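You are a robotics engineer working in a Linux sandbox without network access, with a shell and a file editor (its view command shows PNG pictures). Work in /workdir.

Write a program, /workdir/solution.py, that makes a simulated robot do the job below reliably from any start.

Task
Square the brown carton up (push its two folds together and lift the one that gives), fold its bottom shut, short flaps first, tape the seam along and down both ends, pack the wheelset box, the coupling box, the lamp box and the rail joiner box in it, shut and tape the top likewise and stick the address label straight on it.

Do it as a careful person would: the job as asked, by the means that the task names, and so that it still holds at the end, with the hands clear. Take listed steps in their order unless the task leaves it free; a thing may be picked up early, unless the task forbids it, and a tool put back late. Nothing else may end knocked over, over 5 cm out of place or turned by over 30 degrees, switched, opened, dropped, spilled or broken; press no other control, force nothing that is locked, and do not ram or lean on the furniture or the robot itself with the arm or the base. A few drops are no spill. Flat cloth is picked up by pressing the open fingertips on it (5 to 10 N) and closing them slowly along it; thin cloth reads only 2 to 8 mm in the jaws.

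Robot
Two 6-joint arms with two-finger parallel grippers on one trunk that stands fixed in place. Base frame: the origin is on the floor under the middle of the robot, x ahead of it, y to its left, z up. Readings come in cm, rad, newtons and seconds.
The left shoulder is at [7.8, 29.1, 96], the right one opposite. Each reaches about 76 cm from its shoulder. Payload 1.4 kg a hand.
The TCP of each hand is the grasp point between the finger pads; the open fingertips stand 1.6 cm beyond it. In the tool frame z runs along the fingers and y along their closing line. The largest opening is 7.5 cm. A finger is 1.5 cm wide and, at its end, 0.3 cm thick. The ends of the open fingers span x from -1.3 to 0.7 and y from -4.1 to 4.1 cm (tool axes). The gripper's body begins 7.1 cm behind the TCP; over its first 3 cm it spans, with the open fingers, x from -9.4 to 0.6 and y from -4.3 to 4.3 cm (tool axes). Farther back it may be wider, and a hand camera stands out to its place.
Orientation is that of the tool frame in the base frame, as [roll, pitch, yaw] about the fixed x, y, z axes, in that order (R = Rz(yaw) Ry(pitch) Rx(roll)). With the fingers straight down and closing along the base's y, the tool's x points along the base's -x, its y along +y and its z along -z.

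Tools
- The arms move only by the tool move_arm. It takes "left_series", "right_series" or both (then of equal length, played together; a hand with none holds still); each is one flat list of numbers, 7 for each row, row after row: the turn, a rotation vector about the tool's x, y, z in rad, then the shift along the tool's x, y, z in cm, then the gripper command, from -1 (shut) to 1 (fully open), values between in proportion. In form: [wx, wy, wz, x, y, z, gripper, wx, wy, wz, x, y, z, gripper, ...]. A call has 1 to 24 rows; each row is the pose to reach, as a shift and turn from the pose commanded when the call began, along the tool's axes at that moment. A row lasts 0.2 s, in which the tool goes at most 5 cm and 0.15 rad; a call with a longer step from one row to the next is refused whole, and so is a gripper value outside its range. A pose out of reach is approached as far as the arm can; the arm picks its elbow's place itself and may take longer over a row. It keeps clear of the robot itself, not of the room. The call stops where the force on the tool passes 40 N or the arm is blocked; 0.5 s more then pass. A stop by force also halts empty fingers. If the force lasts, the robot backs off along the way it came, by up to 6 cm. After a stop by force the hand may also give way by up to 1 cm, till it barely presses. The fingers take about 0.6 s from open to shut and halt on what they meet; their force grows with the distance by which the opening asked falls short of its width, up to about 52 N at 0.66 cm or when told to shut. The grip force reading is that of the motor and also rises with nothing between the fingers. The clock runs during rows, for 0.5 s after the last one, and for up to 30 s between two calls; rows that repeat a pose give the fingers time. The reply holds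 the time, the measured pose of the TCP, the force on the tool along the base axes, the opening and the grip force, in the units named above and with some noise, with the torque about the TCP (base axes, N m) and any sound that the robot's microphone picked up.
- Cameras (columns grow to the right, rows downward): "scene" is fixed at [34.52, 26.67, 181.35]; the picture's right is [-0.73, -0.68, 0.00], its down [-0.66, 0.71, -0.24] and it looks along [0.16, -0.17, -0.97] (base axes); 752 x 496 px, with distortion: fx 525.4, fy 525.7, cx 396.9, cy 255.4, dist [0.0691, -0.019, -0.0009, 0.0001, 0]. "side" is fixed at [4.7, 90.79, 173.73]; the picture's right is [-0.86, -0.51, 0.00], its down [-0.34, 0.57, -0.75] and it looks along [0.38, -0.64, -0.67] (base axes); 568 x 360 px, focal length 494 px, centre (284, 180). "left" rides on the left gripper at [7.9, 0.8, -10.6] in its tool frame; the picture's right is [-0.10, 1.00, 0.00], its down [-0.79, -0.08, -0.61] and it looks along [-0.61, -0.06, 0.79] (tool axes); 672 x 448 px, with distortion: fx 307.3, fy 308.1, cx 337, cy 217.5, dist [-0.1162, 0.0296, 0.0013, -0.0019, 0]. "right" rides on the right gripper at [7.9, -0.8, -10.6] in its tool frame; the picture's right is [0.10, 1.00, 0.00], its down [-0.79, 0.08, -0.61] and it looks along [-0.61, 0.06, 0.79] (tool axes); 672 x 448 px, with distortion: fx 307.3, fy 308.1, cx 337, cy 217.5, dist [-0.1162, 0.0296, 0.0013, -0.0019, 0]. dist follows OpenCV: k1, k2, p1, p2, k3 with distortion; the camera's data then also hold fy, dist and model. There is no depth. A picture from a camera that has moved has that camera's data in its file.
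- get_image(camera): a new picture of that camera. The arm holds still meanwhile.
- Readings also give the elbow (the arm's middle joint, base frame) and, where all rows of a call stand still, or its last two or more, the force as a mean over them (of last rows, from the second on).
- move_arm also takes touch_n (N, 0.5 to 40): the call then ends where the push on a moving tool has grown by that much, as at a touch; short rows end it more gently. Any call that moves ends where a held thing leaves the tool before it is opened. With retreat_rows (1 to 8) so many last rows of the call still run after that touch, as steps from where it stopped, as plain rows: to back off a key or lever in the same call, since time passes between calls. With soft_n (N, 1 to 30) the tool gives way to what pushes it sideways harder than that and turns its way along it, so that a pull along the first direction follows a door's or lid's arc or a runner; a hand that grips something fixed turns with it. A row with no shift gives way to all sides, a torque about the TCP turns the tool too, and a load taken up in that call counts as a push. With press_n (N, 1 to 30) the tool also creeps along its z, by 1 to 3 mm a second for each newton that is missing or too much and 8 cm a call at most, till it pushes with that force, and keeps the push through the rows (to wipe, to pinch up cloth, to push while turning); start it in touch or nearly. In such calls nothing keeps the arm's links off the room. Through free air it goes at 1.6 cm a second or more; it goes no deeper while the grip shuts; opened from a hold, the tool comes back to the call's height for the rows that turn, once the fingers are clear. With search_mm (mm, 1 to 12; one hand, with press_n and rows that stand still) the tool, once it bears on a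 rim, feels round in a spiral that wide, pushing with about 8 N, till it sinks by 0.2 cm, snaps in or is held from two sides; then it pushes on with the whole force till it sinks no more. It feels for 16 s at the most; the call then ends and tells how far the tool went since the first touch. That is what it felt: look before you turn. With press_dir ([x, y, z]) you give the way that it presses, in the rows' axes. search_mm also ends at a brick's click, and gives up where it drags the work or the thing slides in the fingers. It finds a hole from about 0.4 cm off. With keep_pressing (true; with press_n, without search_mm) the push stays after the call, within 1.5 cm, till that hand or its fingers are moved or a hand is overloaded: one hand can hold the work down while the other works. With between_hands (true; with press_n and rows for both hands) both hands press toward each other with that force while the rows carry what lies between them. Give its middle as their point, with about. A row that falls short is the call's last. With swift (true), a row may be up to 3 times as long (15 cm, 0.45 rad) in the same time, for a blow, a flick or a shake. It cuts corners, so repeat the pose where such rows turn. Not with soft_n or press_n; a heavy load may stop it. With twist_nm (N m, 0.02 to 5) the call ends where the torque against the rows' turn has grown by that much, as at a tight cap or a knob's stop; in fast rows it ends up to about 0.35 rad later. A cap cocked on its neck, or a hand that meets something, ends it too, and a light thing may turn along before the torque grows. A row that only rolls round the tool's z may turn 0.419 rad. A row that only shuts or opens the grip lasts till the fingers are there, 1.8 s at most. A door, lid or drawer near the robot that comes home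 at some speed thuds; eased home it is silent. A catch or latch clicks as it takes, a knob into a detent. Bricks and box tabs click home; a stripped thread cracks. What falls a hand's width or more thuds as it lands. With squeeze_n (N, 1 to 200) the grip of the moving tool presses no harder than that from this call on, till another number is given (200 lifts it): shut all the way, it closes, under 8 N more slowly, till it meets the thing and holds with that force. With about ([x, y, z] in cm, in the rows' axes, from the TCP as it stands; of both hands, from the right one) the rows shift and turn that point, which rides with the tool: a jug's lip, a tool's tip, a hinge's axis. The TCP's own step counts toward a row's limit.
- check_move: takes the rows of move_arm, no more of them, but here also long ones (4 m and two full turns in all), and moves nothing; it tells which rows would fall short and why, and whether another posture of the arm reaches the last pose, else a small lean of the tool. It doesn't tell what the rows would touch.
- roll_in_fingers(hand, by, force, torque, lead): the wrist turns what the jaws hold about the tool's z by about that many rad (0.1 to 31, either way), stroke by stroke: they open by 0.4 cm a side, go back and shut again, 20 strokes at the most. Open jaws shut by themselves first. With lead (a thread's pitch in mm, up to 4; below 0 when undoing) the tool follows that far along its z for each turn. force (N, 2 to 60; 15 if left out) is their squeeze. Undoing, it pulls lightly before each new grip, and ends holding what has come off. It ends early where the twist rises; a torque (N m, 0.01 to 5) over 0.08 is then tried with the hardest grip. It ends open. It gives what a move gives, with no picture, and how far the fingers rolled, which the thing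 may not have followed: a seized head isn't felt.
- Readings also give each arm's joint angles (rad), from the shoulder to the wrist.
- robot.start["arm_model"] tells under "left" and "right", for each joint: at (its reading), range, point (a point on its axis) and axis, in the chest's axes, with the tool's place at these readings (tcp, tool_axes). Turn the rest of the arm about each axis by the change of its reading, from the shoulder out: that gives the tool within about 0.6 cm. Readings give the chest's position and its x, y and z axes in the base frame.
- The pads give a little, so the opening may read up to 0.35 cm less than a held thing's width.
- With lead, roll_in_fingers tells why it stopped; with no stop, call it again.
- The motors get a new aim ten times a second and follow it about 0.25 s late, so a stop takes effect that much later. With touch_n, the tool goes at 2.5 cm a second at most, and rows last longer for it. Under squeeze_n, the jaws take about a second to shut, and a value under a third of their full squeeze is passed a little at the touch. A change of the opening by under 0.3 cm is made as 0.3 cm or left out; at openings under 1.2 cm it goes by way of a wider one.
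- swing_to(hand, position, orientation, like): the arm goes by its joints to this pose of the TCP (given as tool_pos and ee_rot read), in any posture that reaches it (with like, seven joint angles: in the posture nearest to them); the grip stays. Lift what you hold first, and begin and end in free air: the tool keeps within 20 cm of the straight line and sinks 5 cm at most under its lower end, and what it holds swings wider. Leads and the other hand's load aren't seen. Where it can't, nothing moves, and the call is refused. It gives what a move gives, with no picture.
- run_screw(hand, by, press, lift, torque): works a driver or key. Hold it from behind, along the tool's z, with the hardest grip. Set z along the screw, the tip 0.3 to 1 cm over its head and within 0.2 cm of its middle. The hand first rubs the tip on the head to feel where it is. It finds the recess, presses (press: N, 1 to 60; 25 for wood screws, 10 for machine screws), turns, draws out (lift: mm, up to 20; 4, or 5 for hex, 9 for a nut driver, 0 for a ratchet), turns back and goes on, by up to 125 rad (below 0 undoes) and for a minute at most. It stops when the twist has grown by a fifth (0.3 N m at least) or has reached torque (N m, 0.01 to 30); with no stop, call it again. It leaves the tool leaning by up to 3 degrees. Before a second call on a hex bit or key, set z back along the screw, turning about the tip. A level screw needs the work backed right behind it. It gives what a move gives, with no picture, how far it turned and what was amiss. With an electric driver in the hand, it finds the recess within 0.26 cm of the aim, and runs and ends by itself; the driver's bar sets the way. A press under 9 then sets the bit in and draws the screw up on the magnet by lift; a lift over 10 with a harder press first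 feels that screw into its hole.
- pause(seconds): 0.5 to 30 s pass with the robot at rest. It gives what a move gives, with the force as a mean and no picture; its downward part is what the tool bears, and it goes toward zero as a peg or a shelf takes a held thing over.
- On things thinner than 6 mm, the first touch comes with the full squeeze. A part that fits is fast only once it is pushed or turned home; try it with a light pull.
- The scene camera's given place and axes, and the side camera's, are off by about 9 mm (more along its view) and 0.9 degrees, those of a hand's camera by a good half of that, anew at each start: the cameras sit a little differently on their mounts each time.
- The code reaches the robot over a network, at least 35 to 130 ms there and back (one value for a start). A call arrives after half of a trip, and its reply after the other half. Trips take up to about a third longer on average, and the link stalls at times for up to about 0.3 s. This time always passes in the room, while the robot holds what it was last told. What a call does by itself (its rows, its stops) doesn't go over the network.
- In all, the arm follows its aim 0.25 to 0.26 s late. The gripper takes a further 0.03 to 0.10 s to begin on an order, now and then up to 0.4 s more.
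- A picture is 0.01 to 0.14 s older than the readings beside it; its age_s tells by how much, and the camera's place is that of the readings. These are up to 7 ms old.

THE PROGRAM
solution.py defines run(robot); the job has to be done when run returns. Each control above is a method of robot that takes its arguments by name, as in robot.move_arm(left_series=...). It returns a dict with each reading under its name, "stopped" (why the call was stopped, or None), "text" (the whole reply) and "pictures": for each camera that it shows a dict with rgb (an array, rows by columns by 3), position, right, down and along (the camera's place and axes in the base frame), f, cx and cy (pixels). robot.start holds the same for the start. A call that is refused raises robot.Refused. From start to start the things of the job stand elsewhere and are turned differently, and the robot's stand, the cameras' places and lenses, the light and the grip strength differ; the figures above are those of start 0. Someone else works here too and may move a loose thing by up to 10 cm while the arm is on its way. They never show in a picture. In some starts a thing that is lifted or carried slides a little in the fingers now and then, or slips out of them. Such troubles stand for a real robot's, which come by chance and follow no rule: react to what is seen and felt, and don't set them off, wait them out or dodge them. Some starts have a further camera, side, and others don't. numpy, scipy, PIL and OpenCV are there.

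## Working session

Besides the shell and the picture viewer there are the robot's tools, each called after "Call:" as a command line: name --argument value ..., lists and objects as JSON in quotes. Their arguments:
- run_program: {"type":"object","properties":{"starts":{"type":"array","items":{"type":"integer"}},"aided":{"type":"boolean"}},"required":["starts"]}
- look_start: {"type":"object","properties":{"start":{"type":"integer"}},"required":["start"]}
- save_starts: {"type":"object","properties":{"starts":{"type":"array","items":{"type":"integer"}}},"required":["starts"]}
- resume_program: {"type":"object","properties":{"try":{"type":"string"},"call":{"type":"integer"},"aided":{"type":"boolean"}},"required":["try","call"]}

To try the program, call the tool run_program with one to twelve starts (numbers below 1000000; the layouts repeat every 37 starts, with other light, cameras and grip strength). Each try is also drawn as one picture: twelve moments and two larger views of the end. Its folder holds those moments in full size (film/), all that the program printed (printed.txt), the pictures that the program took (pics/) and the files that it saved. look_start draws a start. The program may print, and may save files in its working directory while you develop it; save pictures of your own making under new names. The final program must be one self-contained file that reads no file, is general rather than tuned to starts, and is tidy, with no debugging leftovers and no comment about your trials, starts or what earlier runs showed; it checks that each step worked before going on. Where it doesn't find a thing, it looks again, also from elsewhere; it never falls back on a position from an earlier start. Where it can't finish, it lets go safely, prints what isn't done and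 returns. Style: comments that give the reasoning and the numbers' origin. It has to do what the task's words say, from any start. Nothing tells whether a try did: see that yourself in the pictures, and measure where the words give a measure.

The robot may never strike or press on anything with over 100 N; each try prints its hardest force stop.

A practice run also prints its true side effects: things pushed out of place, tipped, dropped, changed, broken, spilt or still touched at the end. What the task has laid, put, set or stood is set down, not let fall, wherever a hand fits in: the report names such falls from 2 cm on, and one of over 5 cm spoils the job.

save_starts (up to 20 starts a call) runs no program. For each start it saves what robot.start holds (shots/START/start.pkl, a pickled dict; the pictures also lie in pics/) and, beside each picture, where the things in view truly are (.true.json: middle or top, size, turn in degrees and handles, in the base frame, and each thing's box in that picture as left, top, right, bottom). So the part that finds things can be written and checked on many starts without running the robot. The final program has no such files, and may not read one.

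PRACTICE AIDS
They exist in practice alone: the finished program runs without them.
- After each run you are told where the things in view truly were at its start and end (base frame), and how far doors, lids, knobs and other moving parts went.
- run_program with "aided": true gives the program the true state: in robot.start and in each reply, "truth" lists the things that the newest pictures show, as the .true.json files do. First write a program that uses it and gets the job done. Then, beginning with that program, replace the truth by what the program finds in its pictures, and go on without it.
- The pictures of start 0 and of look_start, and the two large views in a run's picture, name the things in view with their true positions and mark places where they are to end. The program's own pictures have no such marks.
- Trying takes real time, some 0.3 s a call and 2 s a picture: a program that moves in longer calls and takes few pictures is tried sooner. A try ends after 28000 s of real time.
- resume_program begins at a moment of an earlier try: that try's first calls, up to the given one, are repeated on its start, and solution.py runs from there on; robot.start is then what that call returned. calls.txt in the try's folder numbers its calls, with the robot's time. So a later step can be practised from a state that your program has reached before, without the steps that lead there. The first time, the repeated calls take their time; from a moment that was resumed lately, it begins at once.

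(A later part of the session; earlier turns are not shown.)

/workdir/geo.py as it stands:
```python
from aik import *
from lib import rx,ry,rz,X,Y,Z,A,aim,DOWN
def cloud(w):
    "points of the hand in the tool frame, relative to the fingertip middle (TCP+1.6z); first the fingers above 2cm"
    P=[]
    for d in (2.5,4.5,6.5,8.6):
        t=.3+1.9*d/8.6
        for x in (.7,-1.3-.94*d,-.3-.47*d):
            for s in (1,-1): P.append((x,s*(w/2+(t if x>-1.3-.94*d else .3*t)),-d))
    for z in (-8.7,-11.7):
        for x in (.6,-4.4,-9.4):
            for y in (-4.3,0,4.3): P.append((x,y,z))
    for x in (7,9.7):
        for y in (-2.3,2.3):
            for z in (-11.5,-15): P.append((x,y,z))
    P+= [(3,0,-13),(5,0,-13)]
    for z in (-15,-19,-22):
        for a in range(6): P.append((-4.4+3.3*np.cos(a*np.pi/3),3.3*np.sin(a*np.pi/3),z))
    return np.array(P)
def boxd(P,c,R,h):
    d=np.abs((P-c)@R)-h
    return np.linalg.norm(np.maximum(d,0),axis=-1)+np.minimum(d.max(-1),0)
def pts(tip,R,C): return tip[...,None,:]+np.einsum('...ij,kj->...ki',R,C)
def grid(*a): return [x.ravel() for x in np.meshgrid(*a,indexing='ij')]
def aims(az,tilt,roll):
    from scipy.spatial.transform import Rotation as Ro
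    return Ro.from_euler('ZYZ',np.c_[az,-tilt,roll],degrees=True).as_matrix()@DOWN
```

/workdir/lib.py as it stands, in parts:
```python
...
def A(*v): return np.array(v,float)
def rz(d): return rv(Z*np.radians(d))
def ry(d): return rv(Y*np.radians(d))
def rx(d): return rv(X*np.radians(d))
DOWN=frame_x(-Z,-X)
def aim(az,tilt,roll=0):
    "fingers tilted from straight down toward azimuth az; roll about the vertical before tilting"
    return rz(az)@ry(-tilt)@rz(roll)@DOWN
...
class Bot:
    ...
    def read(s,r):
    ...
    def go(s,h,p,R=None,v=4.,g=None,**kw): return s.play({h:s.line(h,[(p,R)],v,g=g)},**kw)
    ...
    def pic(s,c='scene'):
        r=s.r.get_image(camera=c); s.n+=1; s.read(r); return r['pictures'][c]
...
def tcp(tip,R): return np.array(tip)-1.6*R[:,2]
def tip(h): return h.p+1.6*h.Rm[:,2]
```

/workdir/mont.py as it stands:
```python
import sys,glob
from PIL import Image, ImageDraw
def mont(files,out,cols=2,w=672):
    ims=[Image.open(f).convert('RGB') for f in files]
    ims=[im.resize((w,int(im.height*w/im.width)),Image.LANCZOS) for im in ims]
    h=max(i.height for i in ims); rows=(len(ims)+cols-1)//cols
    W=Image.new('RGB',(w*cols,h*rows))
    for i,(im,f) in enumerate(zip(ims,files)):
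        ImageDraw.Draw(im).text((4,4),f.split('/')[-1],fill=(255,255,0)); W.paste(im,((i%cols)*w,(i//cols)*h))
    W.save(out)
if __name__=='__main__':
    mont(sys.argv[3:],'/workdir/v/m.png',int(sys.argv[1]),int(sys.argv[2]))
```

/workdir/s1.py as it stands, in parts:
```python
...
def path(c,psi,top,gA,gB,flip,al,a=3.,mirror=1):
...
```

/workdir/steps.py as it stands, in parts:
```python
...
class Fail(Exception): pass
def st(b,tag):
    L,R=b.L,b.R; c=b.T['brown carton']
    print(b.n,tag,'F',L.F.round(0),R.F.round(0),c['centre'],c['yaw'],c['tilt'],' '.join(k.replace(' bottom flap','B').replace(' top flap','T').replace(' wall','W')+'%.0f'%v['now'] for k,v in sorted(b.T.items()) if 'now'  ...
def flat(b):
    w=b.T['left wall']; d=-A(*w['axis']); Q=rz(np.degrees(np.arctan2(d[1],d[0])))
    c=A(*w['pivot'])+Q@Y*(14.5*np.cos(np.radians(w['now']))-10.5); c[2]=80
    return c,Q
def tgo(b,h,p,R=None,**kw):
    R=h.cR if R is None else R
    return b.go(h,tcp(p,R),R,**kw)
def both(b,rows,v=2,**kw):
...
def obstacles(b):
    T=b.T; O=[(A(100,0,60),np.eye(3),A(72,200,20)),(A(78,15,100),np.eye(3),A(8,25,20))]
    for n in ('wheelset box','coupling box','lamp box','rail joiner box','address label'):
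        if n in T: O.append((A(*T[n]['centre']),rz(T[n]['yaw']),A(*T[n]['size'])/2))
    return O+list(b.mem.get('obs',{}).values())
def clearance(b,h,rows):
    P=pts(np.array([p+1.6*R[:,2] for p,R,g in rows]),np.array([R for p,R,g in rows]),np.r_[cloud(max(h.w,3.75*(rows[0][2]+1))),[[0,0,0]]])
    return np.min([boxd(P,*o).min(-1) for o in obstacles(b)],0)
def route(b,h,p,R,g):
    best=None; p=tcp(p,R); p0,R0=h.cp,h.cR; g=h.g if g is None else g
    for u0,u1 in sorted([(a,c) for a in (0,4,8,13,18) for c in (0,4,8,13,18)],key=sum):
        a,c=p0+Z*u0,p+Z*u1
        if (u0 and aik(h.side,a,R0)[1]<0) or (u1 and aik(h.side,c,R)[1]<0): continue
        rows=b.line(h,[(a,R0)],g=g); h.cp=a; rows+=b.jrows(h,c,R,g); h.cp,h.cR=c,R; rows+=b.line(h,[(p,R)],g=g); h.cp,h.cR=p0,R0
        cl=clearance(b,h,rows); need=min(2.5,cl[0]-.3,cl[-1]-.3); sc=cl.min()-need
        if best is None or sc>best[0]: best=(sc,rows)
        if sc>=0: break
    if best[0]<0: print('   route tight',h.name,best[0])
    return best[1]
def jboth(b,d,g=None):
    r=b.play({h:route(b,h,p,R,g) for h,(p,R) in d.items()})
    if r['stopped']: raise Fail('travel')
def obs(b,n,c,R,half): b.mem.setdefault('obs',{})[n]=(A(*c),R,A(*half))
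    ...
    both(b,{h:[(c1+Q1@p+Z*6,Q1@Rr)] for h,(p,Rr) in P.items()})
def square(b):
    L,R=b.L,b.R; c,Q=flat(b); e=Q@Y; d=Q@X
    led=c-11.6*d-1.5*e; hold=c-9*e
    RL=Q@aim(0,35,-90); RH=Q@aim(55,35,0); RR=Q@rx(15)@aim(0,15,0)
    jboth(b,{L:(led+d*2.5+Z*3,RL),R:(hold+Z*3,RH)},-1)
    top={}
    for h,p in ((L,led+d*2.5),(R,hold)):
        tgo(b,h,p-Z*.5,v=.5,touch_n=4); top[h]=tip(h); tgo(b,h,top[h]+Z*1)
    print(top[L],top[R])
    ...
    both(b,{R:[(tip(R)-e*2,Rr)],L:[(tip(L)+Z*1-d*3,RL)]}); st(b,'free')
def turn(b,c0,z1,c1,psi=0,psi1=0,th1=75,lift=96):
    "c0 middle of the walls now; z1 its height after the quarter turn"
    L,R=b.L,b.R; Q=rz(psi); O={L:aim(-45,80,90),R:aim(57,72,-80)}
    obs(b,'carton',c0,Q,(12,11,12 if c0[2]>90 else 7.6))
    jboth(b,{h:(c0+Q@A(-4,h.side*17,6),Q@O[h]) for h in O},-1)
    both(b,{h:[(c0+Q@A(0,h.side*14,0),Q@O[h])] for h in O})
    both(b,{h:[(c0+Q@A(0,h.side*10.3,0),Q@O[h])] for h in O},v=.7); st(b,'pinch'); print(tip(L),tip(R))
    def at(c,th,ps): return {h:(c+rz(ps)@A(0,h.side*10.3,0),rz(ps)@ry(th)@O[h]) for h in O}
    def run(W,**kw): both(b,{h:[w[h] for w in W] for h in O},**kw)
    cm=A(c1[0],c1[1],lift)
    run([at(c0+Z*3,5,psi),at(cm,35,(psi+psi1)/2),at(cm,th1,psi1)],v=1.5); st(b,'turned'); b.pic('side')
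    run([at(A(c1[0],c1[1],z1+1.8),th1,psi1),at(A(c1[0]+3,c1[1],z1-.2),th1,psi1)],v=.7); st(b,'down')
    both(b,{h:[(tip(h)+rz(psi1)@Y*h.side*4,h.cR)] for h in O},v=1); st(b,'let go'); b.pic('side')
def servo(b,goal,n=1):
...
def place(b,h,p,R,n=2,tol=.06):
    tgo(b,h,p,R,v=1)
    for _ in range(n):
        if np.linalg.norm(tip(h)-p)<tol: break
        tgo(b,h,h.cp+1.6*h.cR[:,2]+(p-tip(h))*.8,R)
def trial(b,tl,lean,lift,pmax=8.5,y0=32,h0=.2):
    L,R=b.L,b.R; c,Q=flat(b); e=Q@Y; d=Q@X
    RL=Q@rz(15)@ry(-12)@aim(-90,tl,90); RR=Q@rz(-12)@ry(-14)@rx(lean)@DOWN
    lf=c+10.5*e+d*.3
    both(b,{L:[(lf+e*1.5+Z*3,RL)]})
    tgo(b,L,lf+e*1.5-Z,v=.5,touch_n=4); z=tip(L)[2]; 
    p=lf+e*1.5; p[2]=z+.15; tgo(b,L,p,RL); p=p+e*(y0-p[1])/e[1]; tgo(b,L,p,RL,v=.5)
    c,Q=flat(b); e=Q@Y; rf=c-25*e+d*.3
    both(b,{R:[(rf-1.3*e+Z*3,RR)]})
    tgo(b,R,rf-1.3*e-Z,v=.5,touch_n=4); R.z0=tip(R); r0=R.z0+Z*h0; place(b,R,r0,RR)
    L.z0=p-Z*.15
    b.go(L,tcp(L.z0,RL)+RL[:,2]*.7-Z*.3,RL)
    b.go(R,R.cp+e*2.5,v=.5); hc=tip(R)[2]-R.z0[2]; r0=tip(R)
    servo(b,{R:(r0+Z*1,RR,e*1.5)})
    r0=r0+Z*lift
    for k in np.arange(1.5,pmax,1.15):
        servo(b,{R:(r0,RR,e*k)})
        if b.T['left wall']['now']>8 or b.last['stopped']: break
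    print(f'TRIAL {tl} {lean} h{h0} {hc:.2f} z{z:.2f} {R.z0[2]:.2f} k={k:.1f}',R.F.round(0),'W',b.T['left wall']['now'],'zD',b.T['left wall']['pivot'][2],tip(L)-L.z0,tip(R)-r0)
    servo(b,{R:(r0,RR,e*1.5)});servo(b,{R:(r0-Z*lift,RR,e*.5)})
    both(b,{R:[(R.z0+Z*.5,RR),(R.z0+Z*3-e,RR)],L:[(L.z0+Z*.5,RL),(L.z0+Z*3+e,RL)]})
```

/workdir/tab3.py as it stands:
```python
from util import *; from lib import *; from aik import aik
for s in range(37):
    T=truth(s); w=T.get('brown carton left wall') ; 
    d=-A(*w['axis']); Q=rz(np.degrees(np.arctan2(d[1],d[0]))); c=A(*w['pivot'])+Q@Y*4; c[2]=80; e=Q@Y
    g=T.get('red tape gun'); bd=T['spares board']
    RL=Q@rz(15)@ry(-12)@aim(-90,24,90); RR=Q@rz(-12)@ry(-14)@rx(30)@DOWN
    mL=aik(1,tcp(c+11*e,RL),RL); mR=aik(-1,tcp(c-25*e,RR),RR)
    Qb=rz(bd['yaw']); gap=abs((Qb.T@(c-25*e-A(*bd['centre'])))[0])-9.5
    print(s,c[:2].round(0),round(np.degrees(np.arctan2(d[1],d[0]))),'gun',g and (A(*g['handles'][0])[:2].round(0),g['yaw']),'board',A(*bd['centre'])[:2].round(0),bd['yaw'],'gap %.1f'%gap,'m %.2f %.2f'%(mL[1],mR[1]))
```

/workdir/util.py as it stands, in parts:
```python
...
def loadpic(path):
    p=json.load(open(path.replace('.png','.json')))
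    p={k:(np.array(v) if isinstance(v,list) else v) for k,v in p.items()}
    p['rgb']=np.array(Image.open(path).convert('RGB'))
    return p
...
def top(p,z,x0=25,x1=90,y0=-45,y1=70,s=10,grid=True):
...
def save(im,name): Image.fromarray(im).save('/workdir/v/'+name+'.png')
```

```bash
cd /workdir; sed -i "s/bd=T\['spares board'\]/bd=T.get('spares board',dict(yaw=0,centre=[0,0,0]))/" tab3.py; python3 tab3.py
```

```text
0 [48. 27.] 23 gun None board [ 62. -13.] -92.0 gap 7.8 m 1.08 -0.45
1 [43. 20.] 0 gun None board [ 51. -18.] -90.0 gap 3.5 m 1.04 1.12
2 [51. 20.] 1 gun None board [ 57. -18.] -92.0 gap 3.3 m 0.72 0.70
3 [45. 33.] 12 gun None board [ 61. -13.] 75.0 gap 8.3 m 0.93 0.20
4 [50. 17.] 7 gun None board [0. 0.] 0 gap 43.2 m 1.05 0.54
5 [43.  7.] -3 gun (array([37., 35.]), 1.0) board [ 51. -28.] -90.0 gap 0.4 m 1.10 0.89
6 [49. 18.] -5 gun None board [ 56. -18.] -90.0 gap 1.5 m 0.79 1.15
7 [52. 21.] -15 gun None board [0. 0.] 0 gap 36.5 m 0.14 1.15
8 [50. 17.] -7 gun None board [0. 0.] 0 gap 37.7 m 0.57 1.16
9 [49. 31.] -2 gun None board [ 59. -18.] 78.0 gap 11.8 m 0.48 0.58
10 [48. 26.] -2 gun None board [ 63. -12.] -91.0 gap 3.4 m 0.70 0.82
11 [48. 16.] 0 gun None board [0. 0.] 0 gap 38.5 m 1.00 1.04
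12 [49. 15.] 6 gun None board [0. 0.] 0 gap 42.2 m 1.11 0.66
13 [46. 23.] -4 gun None board [ 56. -18.] -90.0 gap 6.4 m 0.85 1.14
14 [47. 24.] 6 gun None board [ 58. -12.] -89.0 gap 2.5 m 1.01 0.63
15 [49. 18.] 9 gun None board [ 56. -18.] -90.0 gap 1.6 m 1.09 0.45
16 [49. 25.] 1 gun None board [ 56. -12.] -90.0 gap 3.3 m 0.75 0.71
17 [47. 19.] 12 gun None board [0. 0.] 0 gap 42.7 m 1.08 0.45
18 [47. 30.] -2 gun None board [ 56. -12.] -90.0 gap 8.3 m 0.62 0.76
19 [51. 27.] 6 gun None board [ 64. -18.] -107.0 gap 7.0 m 0.65 0.22
20 [45. 13.] -2 gun (array([42., 34.]), 4.0) board [0. 0.] 0 gap 34.7 m 1.09 1.05
21 [52. 28.] -8 gun None board [62. -8.] -93.0 gap 1.2 m 0.21 0.75
22 [48. 22.] -18 gun None board [0. 0.] 0 gap 30.9 m 0.37 0.95
23 [48. 27.] 6 gun None board [ 56. -12.] -90.0 gap 5.6 m 0.88 0.45
24 [43. 10.] 0 gun None board [0. 0.] 0 gap 33.5 m 1.04 1.00
25 [50. 11.] -9 gun (array([47., 30.]), 0.0) board [0. 0.] 0 gap 37.1 m 0.61 1.10
26 [47. 10.] 6 gun None board [ 56. -28.] -90.0 gap 3.1 m 1.14 0.83
27 [50. 22.] -5 gun None board [ 56. -18.] -90.0 gap 5.6 m 0.57 0.96
28 [49. 26.] 10 gun None board [ 61. -12.] -90.0 gap 4.1 m 1.00 0.27
29 [50. 13.] -1 gun (array([42., 41.]), -7.0) board [0. 0.] 0 gap 40.0 m 0.84 0.98
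30 [46. 17.] 4 gun None board [0. 0.] 0 gap 37.8 m 1.11 1.00
31 [48. 20.] 0 gun None board [ 56. -18.] -90.0 gap 3.5 m 0.91 0.93
32 [43. 16.] 0 gun (array([37., 36.]), 0.0) board [0. 0.] 0 gap 33.5 m 1.07 1.05
33 [48. 26.] 0 gun None board [ 56. -12.] -90.0 gap 3.5 m 0.78 0.78
34 [48. 20.] 0 gun None board [0. 0.] 0 gap 38.5 m 0.91 0.93
35 [43. 16.] 0 gun None board [0. 0.] 0 gap 33.5 m 1.07 1.05
36 [48. 26.] 0 gun None board [ 56. -12.] -90.0 gap 3.5 m 0.78 0.78
```

```bash
cd /workdir; cat > tops.py <<'E'
from util import *
import sys
ims=[]
for s in range(37):
    p=loadpic(f'shots/{s}/pics/000_scene.png')
    im=top(p,80,20,85,-45,80,s=2.4,grid=False)
    cv2.putText(im,str(s),(2,14),0,.55,(0,255,255),2); ims.append(im)
ims+=[ims[0]*0]*3
save(np.vstack([np.hstack(ims[i:i+5]) for i in range(0,40,5)]),'m')
E
python3 tops.py
```

```text
(no output)
```

View /workdir/v/m.png

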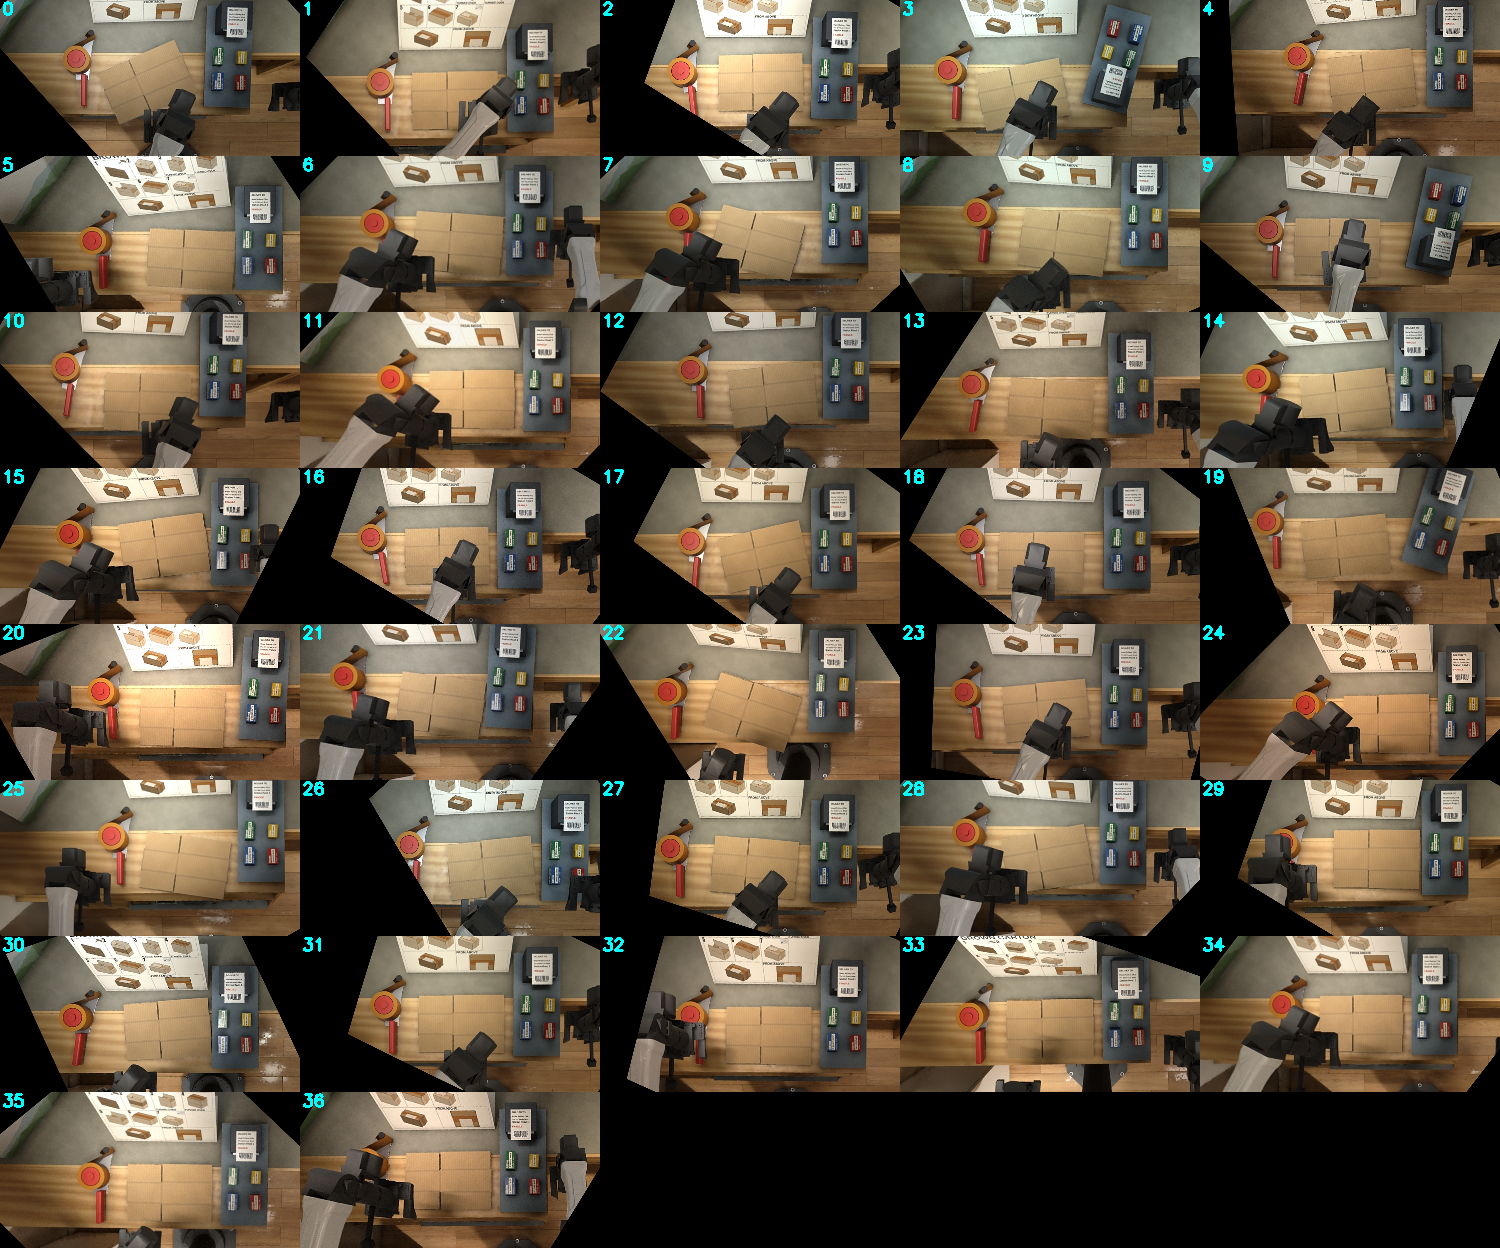

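```bash
cd /workdir; python3 - <<'E'
s=open('steps.py').read()
a=s.index('def square'); z=s.index('def turn')
s=s[:a]+s[z:]
s=s[:s.index('def trial')]+'''def crack(b,h0):
    L,R=b.L,b.R; c,Q=flat(b); e=Q@Y; d=Q@X
    RL=Q@rz(15)@ry(-12)@aim(-90,24,90); RR=Q@rz(-12)@ry(-14)@rx(30)@DOWN
    lf=c+10.5*e+d*.3; rf=c-25*e+d*.3
    jboth(b,{L:(lf+e*1.3+Z*2,RL),R:(rf-1.3*e+Z*2,RR)},-1)
    tgo(b,L,lf+e*1.3-Z,v=.5,touch_n=5); L.z0=tip(L); tgo(b,L,L.z0+Z*.2,RL)
    tgo(b,R,rf-1.3*e-Z,v=.5,touch_n=5); R.z0=tip(R); place(b,R,R.z0+Z*h0,RR)
    b.go(L,tcp(L.z0,RL)+RL[:,2]*.7-Z*.3,RL)
    b.go(R,R.cp+e*3.6,v=.5); r0=tip(R); print('hc',r0[2]-R.z0[2],R.z0,(R.cp-R.p)@e)
    servo(b,{R:(r0+Z*1,RR,e*1.5)})
    for k in np.arange(1.5,7.5,1.15):
        servo(b,{R:(r0+Z*3,RR,e*k)})
        if b.T['left wall']['now']>8: st(b,f'cracked {k}'); return r0,RL,RR
    servo(b,{R:(r0+Z*3,RR,e*1.5)});servo(b,{R:(r0,RR,e*.5)})
    both(b,{R:[(R.z0+Z*.5,RR),(R.z0+Z*3-e,RR)],L:[(L.z0+Z*.5,RL),(L.z0+Z*3+e,RL)]})
def square(b):
    L,R=b.L,b.R
    for h0 in (.65,.8,.5,.65,.8,.5):
        r=crack(b,h0)
        if r: break
    else: raise Fail('shut')
    r0,RL,RR=r; c,Q=flat(b); e=Q@Y; d=Q@X
    B=r0+14.5*e-Z*.5; print('B',B,c-10.5*e)
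    def u(t): t=np.radians(t); return -e*np.cos(t)+Z*np.sin(t)
    R1=Q@rz(5)@ry(-32)@rx(32)@DOWN
    def at(t,sq): return (B+u(t)*(14.5-sq),RR@rv(lg(RR.T@R1)*np.clip((t-20)/60,0,1)))
    both(b,{R:[at(20,1.5),at(30,1.2),at(40,1),at(50,.9)]},v=1.2); st(b,'50'); print(tip(R)-at(50,0)[0])
    both(b,{R:[at(60,.8),at(70,.7),at(80,.7)]},v=1.2); st(b,'80'); print(tip(R)-at(80,0)[0])
    both(b,{L:[(L.z0+Z*.5+e,RL),(L.z0+Z*3+e*4,RL)]}); st(b,'left off')
    both(b,{R:[at(90,.7)]},v=1.2); st(b,'90')
    RT=Q@ry(-25)@aim(-90,20,90); T=B+e*8.5+Z*.2; T[2]=80.7
    obs(b,'carton',c+Z*7.6,Q,(12,11,7.6))
    jboth(b,{L:(T+Z*16.5,RT)})
    tgo(b,L,T+Z*13.8,v=.5); st(b,'on top')
    both(b,{R:[(tip(R)+Z*1.5-e*3,R1)]}); st(b,'right off')
    both(b,{L:[(T+u(t)*13.8,RT) for t in (100,110,120)]},v=1.2); st(b,'120')
    both(b,{L:[(T+u(t)*14.1,RT) for t in (130,140,148)]},v=1.2); st(b,'148')
    both(b,{L:[(T+u(t)*14.3,RT) for t in (140,130,120,110,100,90)]},v=1.2); st(b,'90')
    both(b,{L:[(T+Z*18,RT)]}); st(b,'free')
'''
open('steps.py','w').write(s)
s=open('steps.py').read()
s=s.replace("""L,R=b.L,b.R; c=b.T['brown carton']
    print(b.n,tag,'F',L.F.round(0),R.F.round(0),c['centre'],c['yaw'],c['tilt'],""","""L,R=b.L,b.R; c=b.T['left wall']
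    print(b.n,tag,'F',L.F.round(0),R.F.round(0),c['pivot'],A(*c['axis']),""").replace("k!='back wall'","k not in('back wall','right wall')")
open('steps.py','w').write(s)
E
cat > solution.py <<'E'
import sys; sys.path.insert(0,'/workdir')
from steps import *
def run(robot):
    b=Bot(robot); L,R=b.L,b.R; b.verbose=False
    square(b)
    b.pic('side')
E
```

```text
(no output)
```

Call:
resume_program --try "025_start31" --call 9 --aided true

```text
start 31: the program crashed; ended at 151 s after 111 calls; force stops 0; side effects: none; picture: runs/032_start31/film.png
truly, at the start (base frame, cm): brown carton middle [48.0, 20.5, 80.2], turned -90.0 degrees; wheelset box middle [45.0, -12.7, 83.1], turned 0.0 degrees; brown carton inside top [44.0, 20.5, 87.6], turned -90.0 degrees; coupling box middle [44.9, -22.1, 82.6], turned 2.0 degrees; lamp box middle [55.3, -12.7, 82.8], turned -2.0 degrees; rail joiner box middle [55.0, -22.1, 82.7], turned -2.0 degrees; address label middle [67.0, -17.5, 88.9], turned -90.0 degrees; spares board middle [56.0, -17.5, 80.7], turned -90.0 degrees; brown carton back bottom flap middle [39.7, 6.0, 81.1], turned to 0.0 degrees (shut 90.0, open 0.0); brown carton right bottom flap middle [40.1, 2.7, 80.4], turned to -0.0 degrees (shut 90.0, open 0.0); brown carton front bottom flap middle [39.7, 20.5, 80.2], turned to 0.0 degrees (shut 90.0, open 0.0); brown carton left bottom flap middle [40.1, 23.8, 80.8], turned to 0.0 degrees (shut 90.0, open 0.0); brown carton back wall middle [48.0, 6.0, 81.1], turned to 178.0 degrees (shut 90.0, open 0.0); label feeder middle [69.6, -17.5, 85.1], turned -90.0 degrees; brown carton right wall middle [48.0, 2.7, 80.4], turned to 2.0 degrees (shut 90.0, open 0.0); brown carton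 left wall middle [48.0, 23.8, 80.8], turned to 2.0 degrees (shut 90.0, open 0.0)
truly, at the end (base frame, cm): wheelset box middle [51.3, 5.9, 81.7], turned 6.0 degrees; brown carton inside top [45.1, 32.4, 87.6], turned -84.0 degrees; coupling box middle [49.7, -6.8, 82.1], turned 0.0 degrees; lamp box middle [56.2, -12.3, 82.8], turned -9.0 degrees; rail joiner box middle [55.0, -22.1, 82.7], turned -2.0 degrees; address label middle [67.0, -17.5, 88.9], turned -90.0 degrees; brown carton left wall middle [48.7, 36.0, 80.8], turned to 2.0 degrees (shut 90.0, open 0.0); brown carton left top flap middle [56.5, 36.9, 80.8], turned to 0.0 degrees (shut 90.0, open 0.0); brown carton left bottom flap middle [40.9, 35.2, 80.8], turned to 0.0 degrees (shut 90.0, open 0.0); brown carton front top flap middle [57.3, 33.7, 80.2], turned to 0.1 degrees (shut 90.0, open 0.0); brown carton front bottom flap middle [40.8, 31.9, 80.2], turned to 0.1 degrees (shut 90.0, open 0.0); brown carton right bottom flap middle [43.1, 14.3, 80.4], turned to 0.1 degrees (shut 90.0, open 0.0); brown carton right top flap middle [58.7, 16.0, 80.4], turned to -0.0 degrees (shut 90.0, open 0.0); brown carton back wall middle [50.6, 18.4, 81.1], turned to 178.0 degrees (shut 90.0, open 0.0); brown carton back bottom flap middle [42.4, 17.5, 81.1], turned to 0.0 degrees (shut 90.0, open 0.0); brown carton back top flap middle [58.8, 19.2, 81.1], turned to 0.0 degrees (shut 90.0, open 0.0)
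truly, parts that move: brown carton back bottom flap turns from 90 (shut) to 0 (open) degrees: 0 at the start, 0 to 0 on the way, 0 at the end; brown carton right bottom flap turns from 90 (shut) to 0 (open) degrees: -0 at the start, -0 to 0.1 on the way, 0.1 at the end; brown carton front bottom flap turns from 90 (shut) to 0 (open) degrees: 0 at the start, 0 to 0.1 on the way, 0.1 at the end; brown carton left bottom flap turns from 90 (shut) to 0 (open) degrees: 0 at the start, 0 to 0 on the way, 0 at the end; brown carton back wall turns from 90 (shut) to 0 (open) degrees: 178 at the start, 178 to 178 on the way, 178 at the end; brown carton right wall turns from 90 (shut) to 0 (open) degrees: 2 at the start, 2 to 2 on the way, 2 at the end; brown carton left wall turns from 90 (shut) to 0 (open) degrees: 2 at the start, 2 to 2 on the way, 2 at the end; brown carton left top flap turns from 90 (shut) to 0 (open) degrees: 0 at the start, 0 to 0 on the way, 0 at the end
hc -0.31965526500880515 [48.91 -4.66 82.41] 2.7993406356268236
hc 0.6382249889365994 [49.61 -1.18 84.23] 0.08436322286689846
hc 0.406907996577047 [50.21  0.98 84.24] 0.10642970909758366
hc 0.6316433427070791 [50.9   2.7  84.26] 0.14274054238236344
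hc 0.7186747172371355 [51.46  4.23 84.34] 0.2252097023470062
   !! ["right hand out of reach, approached as far as the arm can: row 1 (row 1: the arm can't take that pose from this posture; short by "]
hc 0.5264946972527724 [52.25  5.94 84.28] 0.014333425711966536
Traceback (most recent call last):
  File "solution.py", line 5, in run
    square(b)
    ~~~~~~^^^
  File "/workdir/steps.py", line 111, in square
    else: raise Fail('shut')
          ^^^^^^^^^^^^^^^^^^
steps.Fail: shut
```

View /workdir/runs/032_start31/film.png

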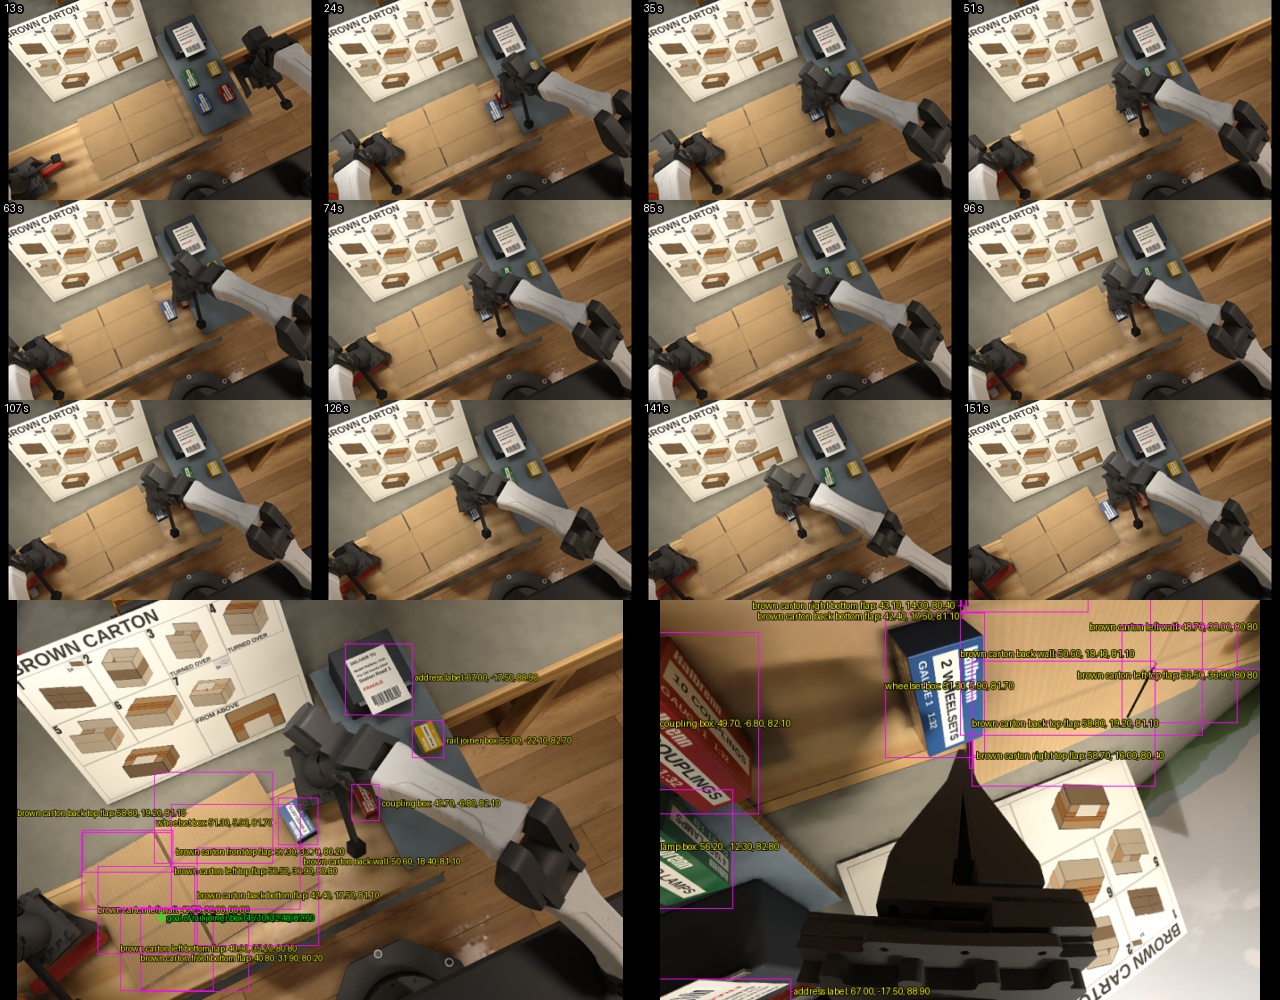

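```bash
cd /workdir; python3 - <<'E'
s=open('steps.py').read()
s=s.replace("""cl=clearance(b,h,rows); need=min(2.5,cl[0]-.3,cl[-1]-.3); sc=cl.min()-need""",
"""fine=[(p0,R0,g)]+rows; fine=[(u[0]+(w[0]-u[0])*f,u[1] if f<.5 else w[1],g) for u,w in zip(fine,fine[1:]) for f in (0,.33,.67)]+rows[-1:]
        cl=clearance(b,h,fine); S=np.r_[0,np.cumsum(np.linalg.norm(np.diff([r[0] for r in fine],axis=0),axis=1))]
        sc=(cl-np.minimum(2.5,np.minimum(cl[0]-.3+.25*S,cl[-1]-.3+.25*(S[-1]-S)))).min()""")
s=s.replace("""    for n in ('wheelset box','coupling box','lamp box','rail joiner box','address label'):
        if n in T: O.append((A(*T[n]['centre']),rz(T[n]['yaw']),A(*T[n]['size'])/2))
""","""    O+=[(A(56,-17.5,80),np.eye(3),A(16,7.5,5)),(A(69,-17.5,80),np.eye(3),A(7,6,9.2))]
""")
open('steps.py','w').write(s)
E
```

```text
(no output)
```

Call:
resume_program --try "025_start31" --call 9 --aided true

```text
start 31: the program ran to its end; ended at 56 s after 26 calls; force stops 0; side effects: none; picture: runs/033_start31/film.png
truly, at the start (base frame, cm): brown carton middle [48.0, 20.5, 80.2], turned -90.0 degrees; wheelset box middle [45.0, -12.7, 83.1], turned 0.0 degrees; brown carton inside top [44.0, 20.5, 87.6], turned -90.0 degrees; coupling box middle [44.9, -22.1, 82.6], turned 2.0 degrees; lamp box middle [55.3, -12.7, 82.8], turned -2.0 degrees; rail joiner box middle [55.0, -22.1, 82.7], turned -2.0 degrees; address label middle [67.0, -17.5, 88.9], turned -90.0 degrees; spares board middle [56.0, -17.5, 80.7], turned -90.0 degrees; brown carton back bottom flap middle [39.7, 6.0, 81.1], turned to 0.0 degrees (shut 90.0, open 0.0); brown carton right bottom flap middle [40.1, 2.7, 80.4], turned to -0.0 degrees (shut 90.0, open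 0.0); brown carton front bottom flap middle [39.7, 20.5, 80.2], turned to 0.0 degrees (shut 90.0, open 0.0); brown carton left bottom flap middle [40.1, 23.8, 80.8], turned to 0.0 degrees (shut 90.0, open 0.0); brown carton back wall middle [48.0, 6.0, 81.1], turned to 178.0 degrees (shut 90.0, open 0.0); label feeder middle [69.6, -17.5, 85.1], turned -90.0 degrees; brown carton right wall middle [48.0, 2.7, 80.4], turned to 2.0 degrees (shut 90.0, open 0.0); brown carton left wall middle [48.0, 23.8, 80.8], turned to 2.0 degrees (shut 90.0, open 0.0)
truly, at the end (base frame, cm): brown carton middle [48.7, 21.1, 80.2], turned -88.0 degrees; wheelset box middle [45.0, -12.7, 83.1], turned 0.0 degrees; coupling box middle [44.9, -22.1, 82.6], turned 2.0 degrees; lamp box middle [55.3, -12.7, 82.8], turned -2.0 degrees; rail joiner box middle [55.0, -22.1, 82.7], turned -2.0 degrees; address label middle [67.0, -17.5, 88.9], turned -90.0 degrees; brown carton back wall middle [48.8, 19.5, 95.0], turned to 96.6 degrees (shut 90.0, open 0.0); brown carton back bottom flap middle [40.5, 19.1, 95.0], turned to 0.0 degrees (shut 90.0, open 0.0); brown carton right wall middle [49.2, 9.6, 87.6], turned to 83.4 degrees (shut 90.0, open 0.0); brown carton back top flap middle [57.0, 19.8, 95.0], turned to 0.0 degrees (shut 90.0, open 0.0); brown carton right bottom flap middle [41.3, 9.3, 87.5], turned to -0.0 degrees (shut 90.0, open 0.0); brown carton right top flap middle [57.0, 9.9, 87.5], turned to -0.0 degrees (shut 90.0, open 0.0); brown carton left wall middle [48.4, 31.0, 87.6], turned to 83.4 degrees (shut 90.0, open 0.0); brown carton left bottom flap middle [40.5, 30.7, 87.6], turned to 0.0 degrees (shut 90.0, open 0.0); brown carton left top flap middle [56.2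, 31.3, 87.6], turned to 0.0 degrees (shut 90.0, open 0.0); brown carton front bottom flap middle [40.5, 20.8, 80.2], turned to 0.1 degrees (shut 90.0, open 0.0)
truly, parts that move: brown carton back bottom flap turns from 90 (shut) to 0 (open) degrees: 0 at the start, 0 to 0 on the way, 0 at the end; brown carton right bottom flap turns from 90 (shut) to 0 (open) degrees: -0 at the start, -0 to -0 on the way, -0 at the end; brown carton front bottom flap turns from 90 (shut) to 0 (open) degrees: 0 at the start, 0 to 0.1 on the way, 0.1 at the end; brown carton left bottom flap turns from 90 (shut) to 0 (open) degrees: 0 at the start, 0 to 0 on the way, 0 at the end; brown carton back wall turns from 90 (shut) to 0 (open) degrees: 178 at the start, 45 to 178 on the way, 96.6 at the end; brown carton right wall turns from 90 (shut) to 0 (open) degrees: 2 at the start, 2 to 135.1 on the way, 83.4 at the end; brown carton left wall turns from 90 (shut) to 0 (open) degrees: 2 at the start, 2 to 135.1 on the way, 83.4 at the end; brown carton left top flap turns from 90 (shut) to 0 (open) degrees: 0 at the start, 0 to 0 on the way, 0 at the end
hc 0.48867033899873036 [48.24 -5.82 80.64] 0.8001418146003312
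23 cracked 4.949999999999999 F [-3.  5. 13.] [  3. -14.   2.] [48.0, 17.8, 83.2] [-1.  0.  0.] leftW11
B [48.3  11.43 80.63] [48.   11.04 80.  ]
24 50 F [-2.  4. 13.] [ -2. -10.   3.] [48.0, 20.6, 89.6] [-1.  0.  0.] leftW39
[ 0.03 -1.85 -1.82]
25 80 F [-3.  5. 14.] [ 0. -2. 10.] [48.1, 30.4, 95.4] [-1.   -0.03  0.  ] leftW86
[0.72 0.81 0.74]
26 left off F [-2. -1. -1.] [-2. -2.  9.] [48.0, 30.7, 94.8] [-1.   -0.03  0.  ] leftW85
27 90 F [-0.  0.  0.] [-2. -2.  5.] [48.0, 33.0, 94.8] [-1.   -0.03  0.  ] leftW94
29 on top F [-4.  3. 15.] [-1. -3.  6.] [48.0, 32.9, 94.8] [-1.   -0.03  0.  ] leftW94
30 right off F [-3. -1.  9.] [ 0. -1.  0.] [48.0, 32.1, 94.9] [-1.   -0.03  0.  ] leftW91
31 120 F [-3.  1.  3.] [ 0. -0. -0.] [48.0, 39.9, 92.2] [-1.   -0.04  0.  ] leftW125
32 148 F [-5.  0. 25.] [-0. -0. -1.] [47.9, 41.9, 90.6] [-1.   -0.04  0.  ] leftW135
33 90 F [-3.  0.  3.] [-0.  0. -1.] [48.3, 32.4, 94.8] [-1.   -0.04  0.  ] leftW93
34 free F [-1.  0. -0.] [0. 1. 1.] [48.4, 30.0, 94.8] [-1.   -0.04  0.  ] leftW84
```

```bash
cd /workdir
cat > solution.py <<'E'
import sys; sys.path.insert(0,'/workdir')
from steps import *
def run(robot):
    b=Bot(robot); L,R=b.L,b.R; b.verbose=False
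    c,Q=flat(b); e=Q@Y; RT=L.cR
    def u(t): t=np.radians(t); return -e*np.cos(t)+Z*np.sin(t)
    T=A(48.3,11.43,80.7)+e*8.5
    both(b,{L:[(T+u(t)*14.1,RT) for t in (130,137)]},v=1.2); st(b,'137')
    robot.pause(seconds=10); b.n+=1
    both(b,{L:[(T+u(t)*14.3,RT) for t in (130,120,110,100,90)]},v=1.2); st(b,'90')
    both(b,{L:[(T+Z*18,RT)]}); st(b,'free')
    c,Q=flat(b); f=np.radians(b.T['left wall']['now'])
    turn(b,c+Z*7.6-Q@Y*7.25*np.cos(f),92,A(44,16,0),np.degrees(np.arctan2(Q[1,0],Q[0,0])))
    b.pic('scene')
E
```

```text
(no output)
```

Call:
resume_program --try "033_start31" --call 31 --aided true

```text
start 31: the program ran to its end; ended at 81 s after 13 calls; force stops 0; side effects: none; picture: runs/034_start31/film.png
truly, at the start (base frame, cm): brown carton middle [48.0, 20.5, 80.2], turned -90.0 degrees; wheelset box middle [45.0, -12.7, 83.1], turned 0.0 degrees; brown carton inside top [44.0, 20.5, 87.6], turned -90.0 degrees; coupling box middle [44.9, -22.1, 82.6], turned 2.0 degrees; lamp box middle [55.3, -12.7, 82.8], turned -2.0 degrees; rail joiner box middle [55.0, -22.1, 82.7], turned -2.0 degrees; address label middle [67.0, -17.5, 88.9], turned -90.0 degrees; spares board middle [56.0, -17.5, 80.7], turned -90.0 degrees; brown carton back bottom flap middle [39.7, 6.0, 81.1], turned to 0.0 degrees (shut 90.0, open 0.0); brown carton right bottom flap middle [40.1, 2.7, 80.4], turned to -0.0 degrees (shut 90.0, open 0.0); brown carton front bottom flap middle [39.7, 20.5, 80.2], turned to 0.0 degrees (shut 90.0, open 0.0); brown carton left bottom flap middle [40.1, 23.8, 80.8], turned to 0.0 degrees (shut 90.0, open 0.0); brown carton back wall middle [48.0, 6.0, 81.1], turned to 178.0 degrees (shut 90.0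, open 0.0); label feeder middle [69.6, -17.5, 85.1], turned -90.0 degrees; brown carton right wall middle [48.0, 2.7, 80.4], turned to 2.0 degrees (shut 90.0, open 0.0); brown carton left wall middle [48.0, 23.8, 80.8], turned to 2.0 degrees (shut 90.0, open 0.0)
truly, at the end (base frame, cm): brown carton middle [48.7, 20.0, 80.2], turned -81.0 degrees; wheelset box middle [45.0, -12.7, 83.1], turned 0.0 degrees; coupling box middle [44.9, -22.1, 82.6], turned 2.0 degrees; lamp box middle [55.3, -12.7, 82.8], turned -2.0 degrees; address label middle [67.0, -17.5, 88.9], turned -90.0 degrees; brown carton left wall middle [47.4, 28.2, 87.3], turned to 71.0 degrees (shut 90.0, open 0.0); brown carton right bottom flap middle [43.0, 5.9, 87.1], turned to -0.0 degrees (shut 90.0, open 0.0); brown carton right wall middle [50.8, 7.1, 87.2], turned to 71.0 degrees (shut 90.0, open 0.0); brown carton left bottom flap middle [39.7, 27.0, 87.3], turned to -0.0 degrees (shut 90.0, open 0.0); brown carton left top flap middle [55.2, 29.4, 87.3], turned to -0.0 degrees (shut 90.0, open 0.0); brown carton right top flap middle [58.6, 8.3, 87.1], turned to -0.0 degrees (shut 90.0, open 0.0); brown carton back bottom flap middle [41.3, 14.0, 94.3], turned to 0.0 degrees (shut 90.0, open 0.0); brown carton back wall middle [49.5, 15.3, 94.3], turned to 109.0 degrees (shut 90.0, open 0.0); brown carton back top flap middle [57.6, 16.6, 94.3], turned to 0.0 degrees (shut 90.0, open 0.0); brown carton front bottom flap middle [40.6, 18.7, 80.2], turned to 0.2 degrees (shut 90.0, open 0.0); brown carton front top flap middle [56.9, 21.3, 80.3], turned to 1.3 degrees (shut 90.0, open 0.0)
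truly, parts that move: brown carton back bottom flap turns from 90 (shut) to 0 (open) degrees: 0 at the start, 0 to 0 on the way, 0 at the end; brown carton right bottom flap turns from 90 (shut) to 0 (open) degrees: -0 at the start, -0 to -0 on the way, -0 at the end; brown carton front bottom flap turns from 90 (shut) to 0 (open) degrees: 0 at the start, 0 to 0.2 on the way, 0.2 at the end; brown carton left bottom flap turns from 90 (shut) to 0 (open) degrees: 0 at the start, 0 to 0 on the way, -0 at the end; brown carton back wall turns from 90 (shut) to 0 (open) degrees: 178 at the start, 45 to 178 on the way, 109 at the end; brown carton right wall turns from 90 (shut) to 0 (open) degrees: 2 at the start, 2 to 135 on the way, 71 at the end; brown carton left wall turns from 90 (shut) to 0 (open) degrees: 2 at the start, 2 to 135 on the way, 71 at the end; brown carton left top flap turns from 90 (shut) to 0 (open) degrees: 0 at the start, 0 to 0 on the way, -0 at the end
32 137 F [-1. -0.  9.] [-1. -0. -0.] [47.9, 41.9, 90.6] [-1.   -0.04  0.  ] leftW135
34 90 F [-2. -0.  4.] [0. 0. 0.] [48.3, 32.2, 94.9] [-1.   -0.04  0.  ] leftW93
35 free F [-3.  1. -2.] [ 1.  0. -0.] [48.3, 32.2, 94.9] [-1.   -0.04  0.  ] leftW92
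38 pinch F [ 0.  6. -0.] [-1. -7.  2.] [48.7, 31.4, 94.9] [-1.   -0.06  0.  ] leftW88
[48.92 32.49 87.38] [49.88 10.55 87.53]
39 turned F [-3. -0. -0.] [-1. -3. -1.] [46.7, 25.0, 97.9] [-0.83 -0.19  0.53] leftW63
41 down F [-2.  0. -0.] [-4. -2. -1.] [48.5, 24.8, 94.4] [-0.98 -0.17  0.08] frontT2 leftW60
42 let go F [-2. -1.  0.] [ 1.  1. -0.] [47.8, 25.7, 94.1] [-0.99 -0.16  0.  ] frontT2 leftW71
```

```bash
cd /workdir
python3 mont.py 3 560 runs/034*/pics/*side.png runs/034*/film/0[5-8]*.png
```

```text
(no output)
```

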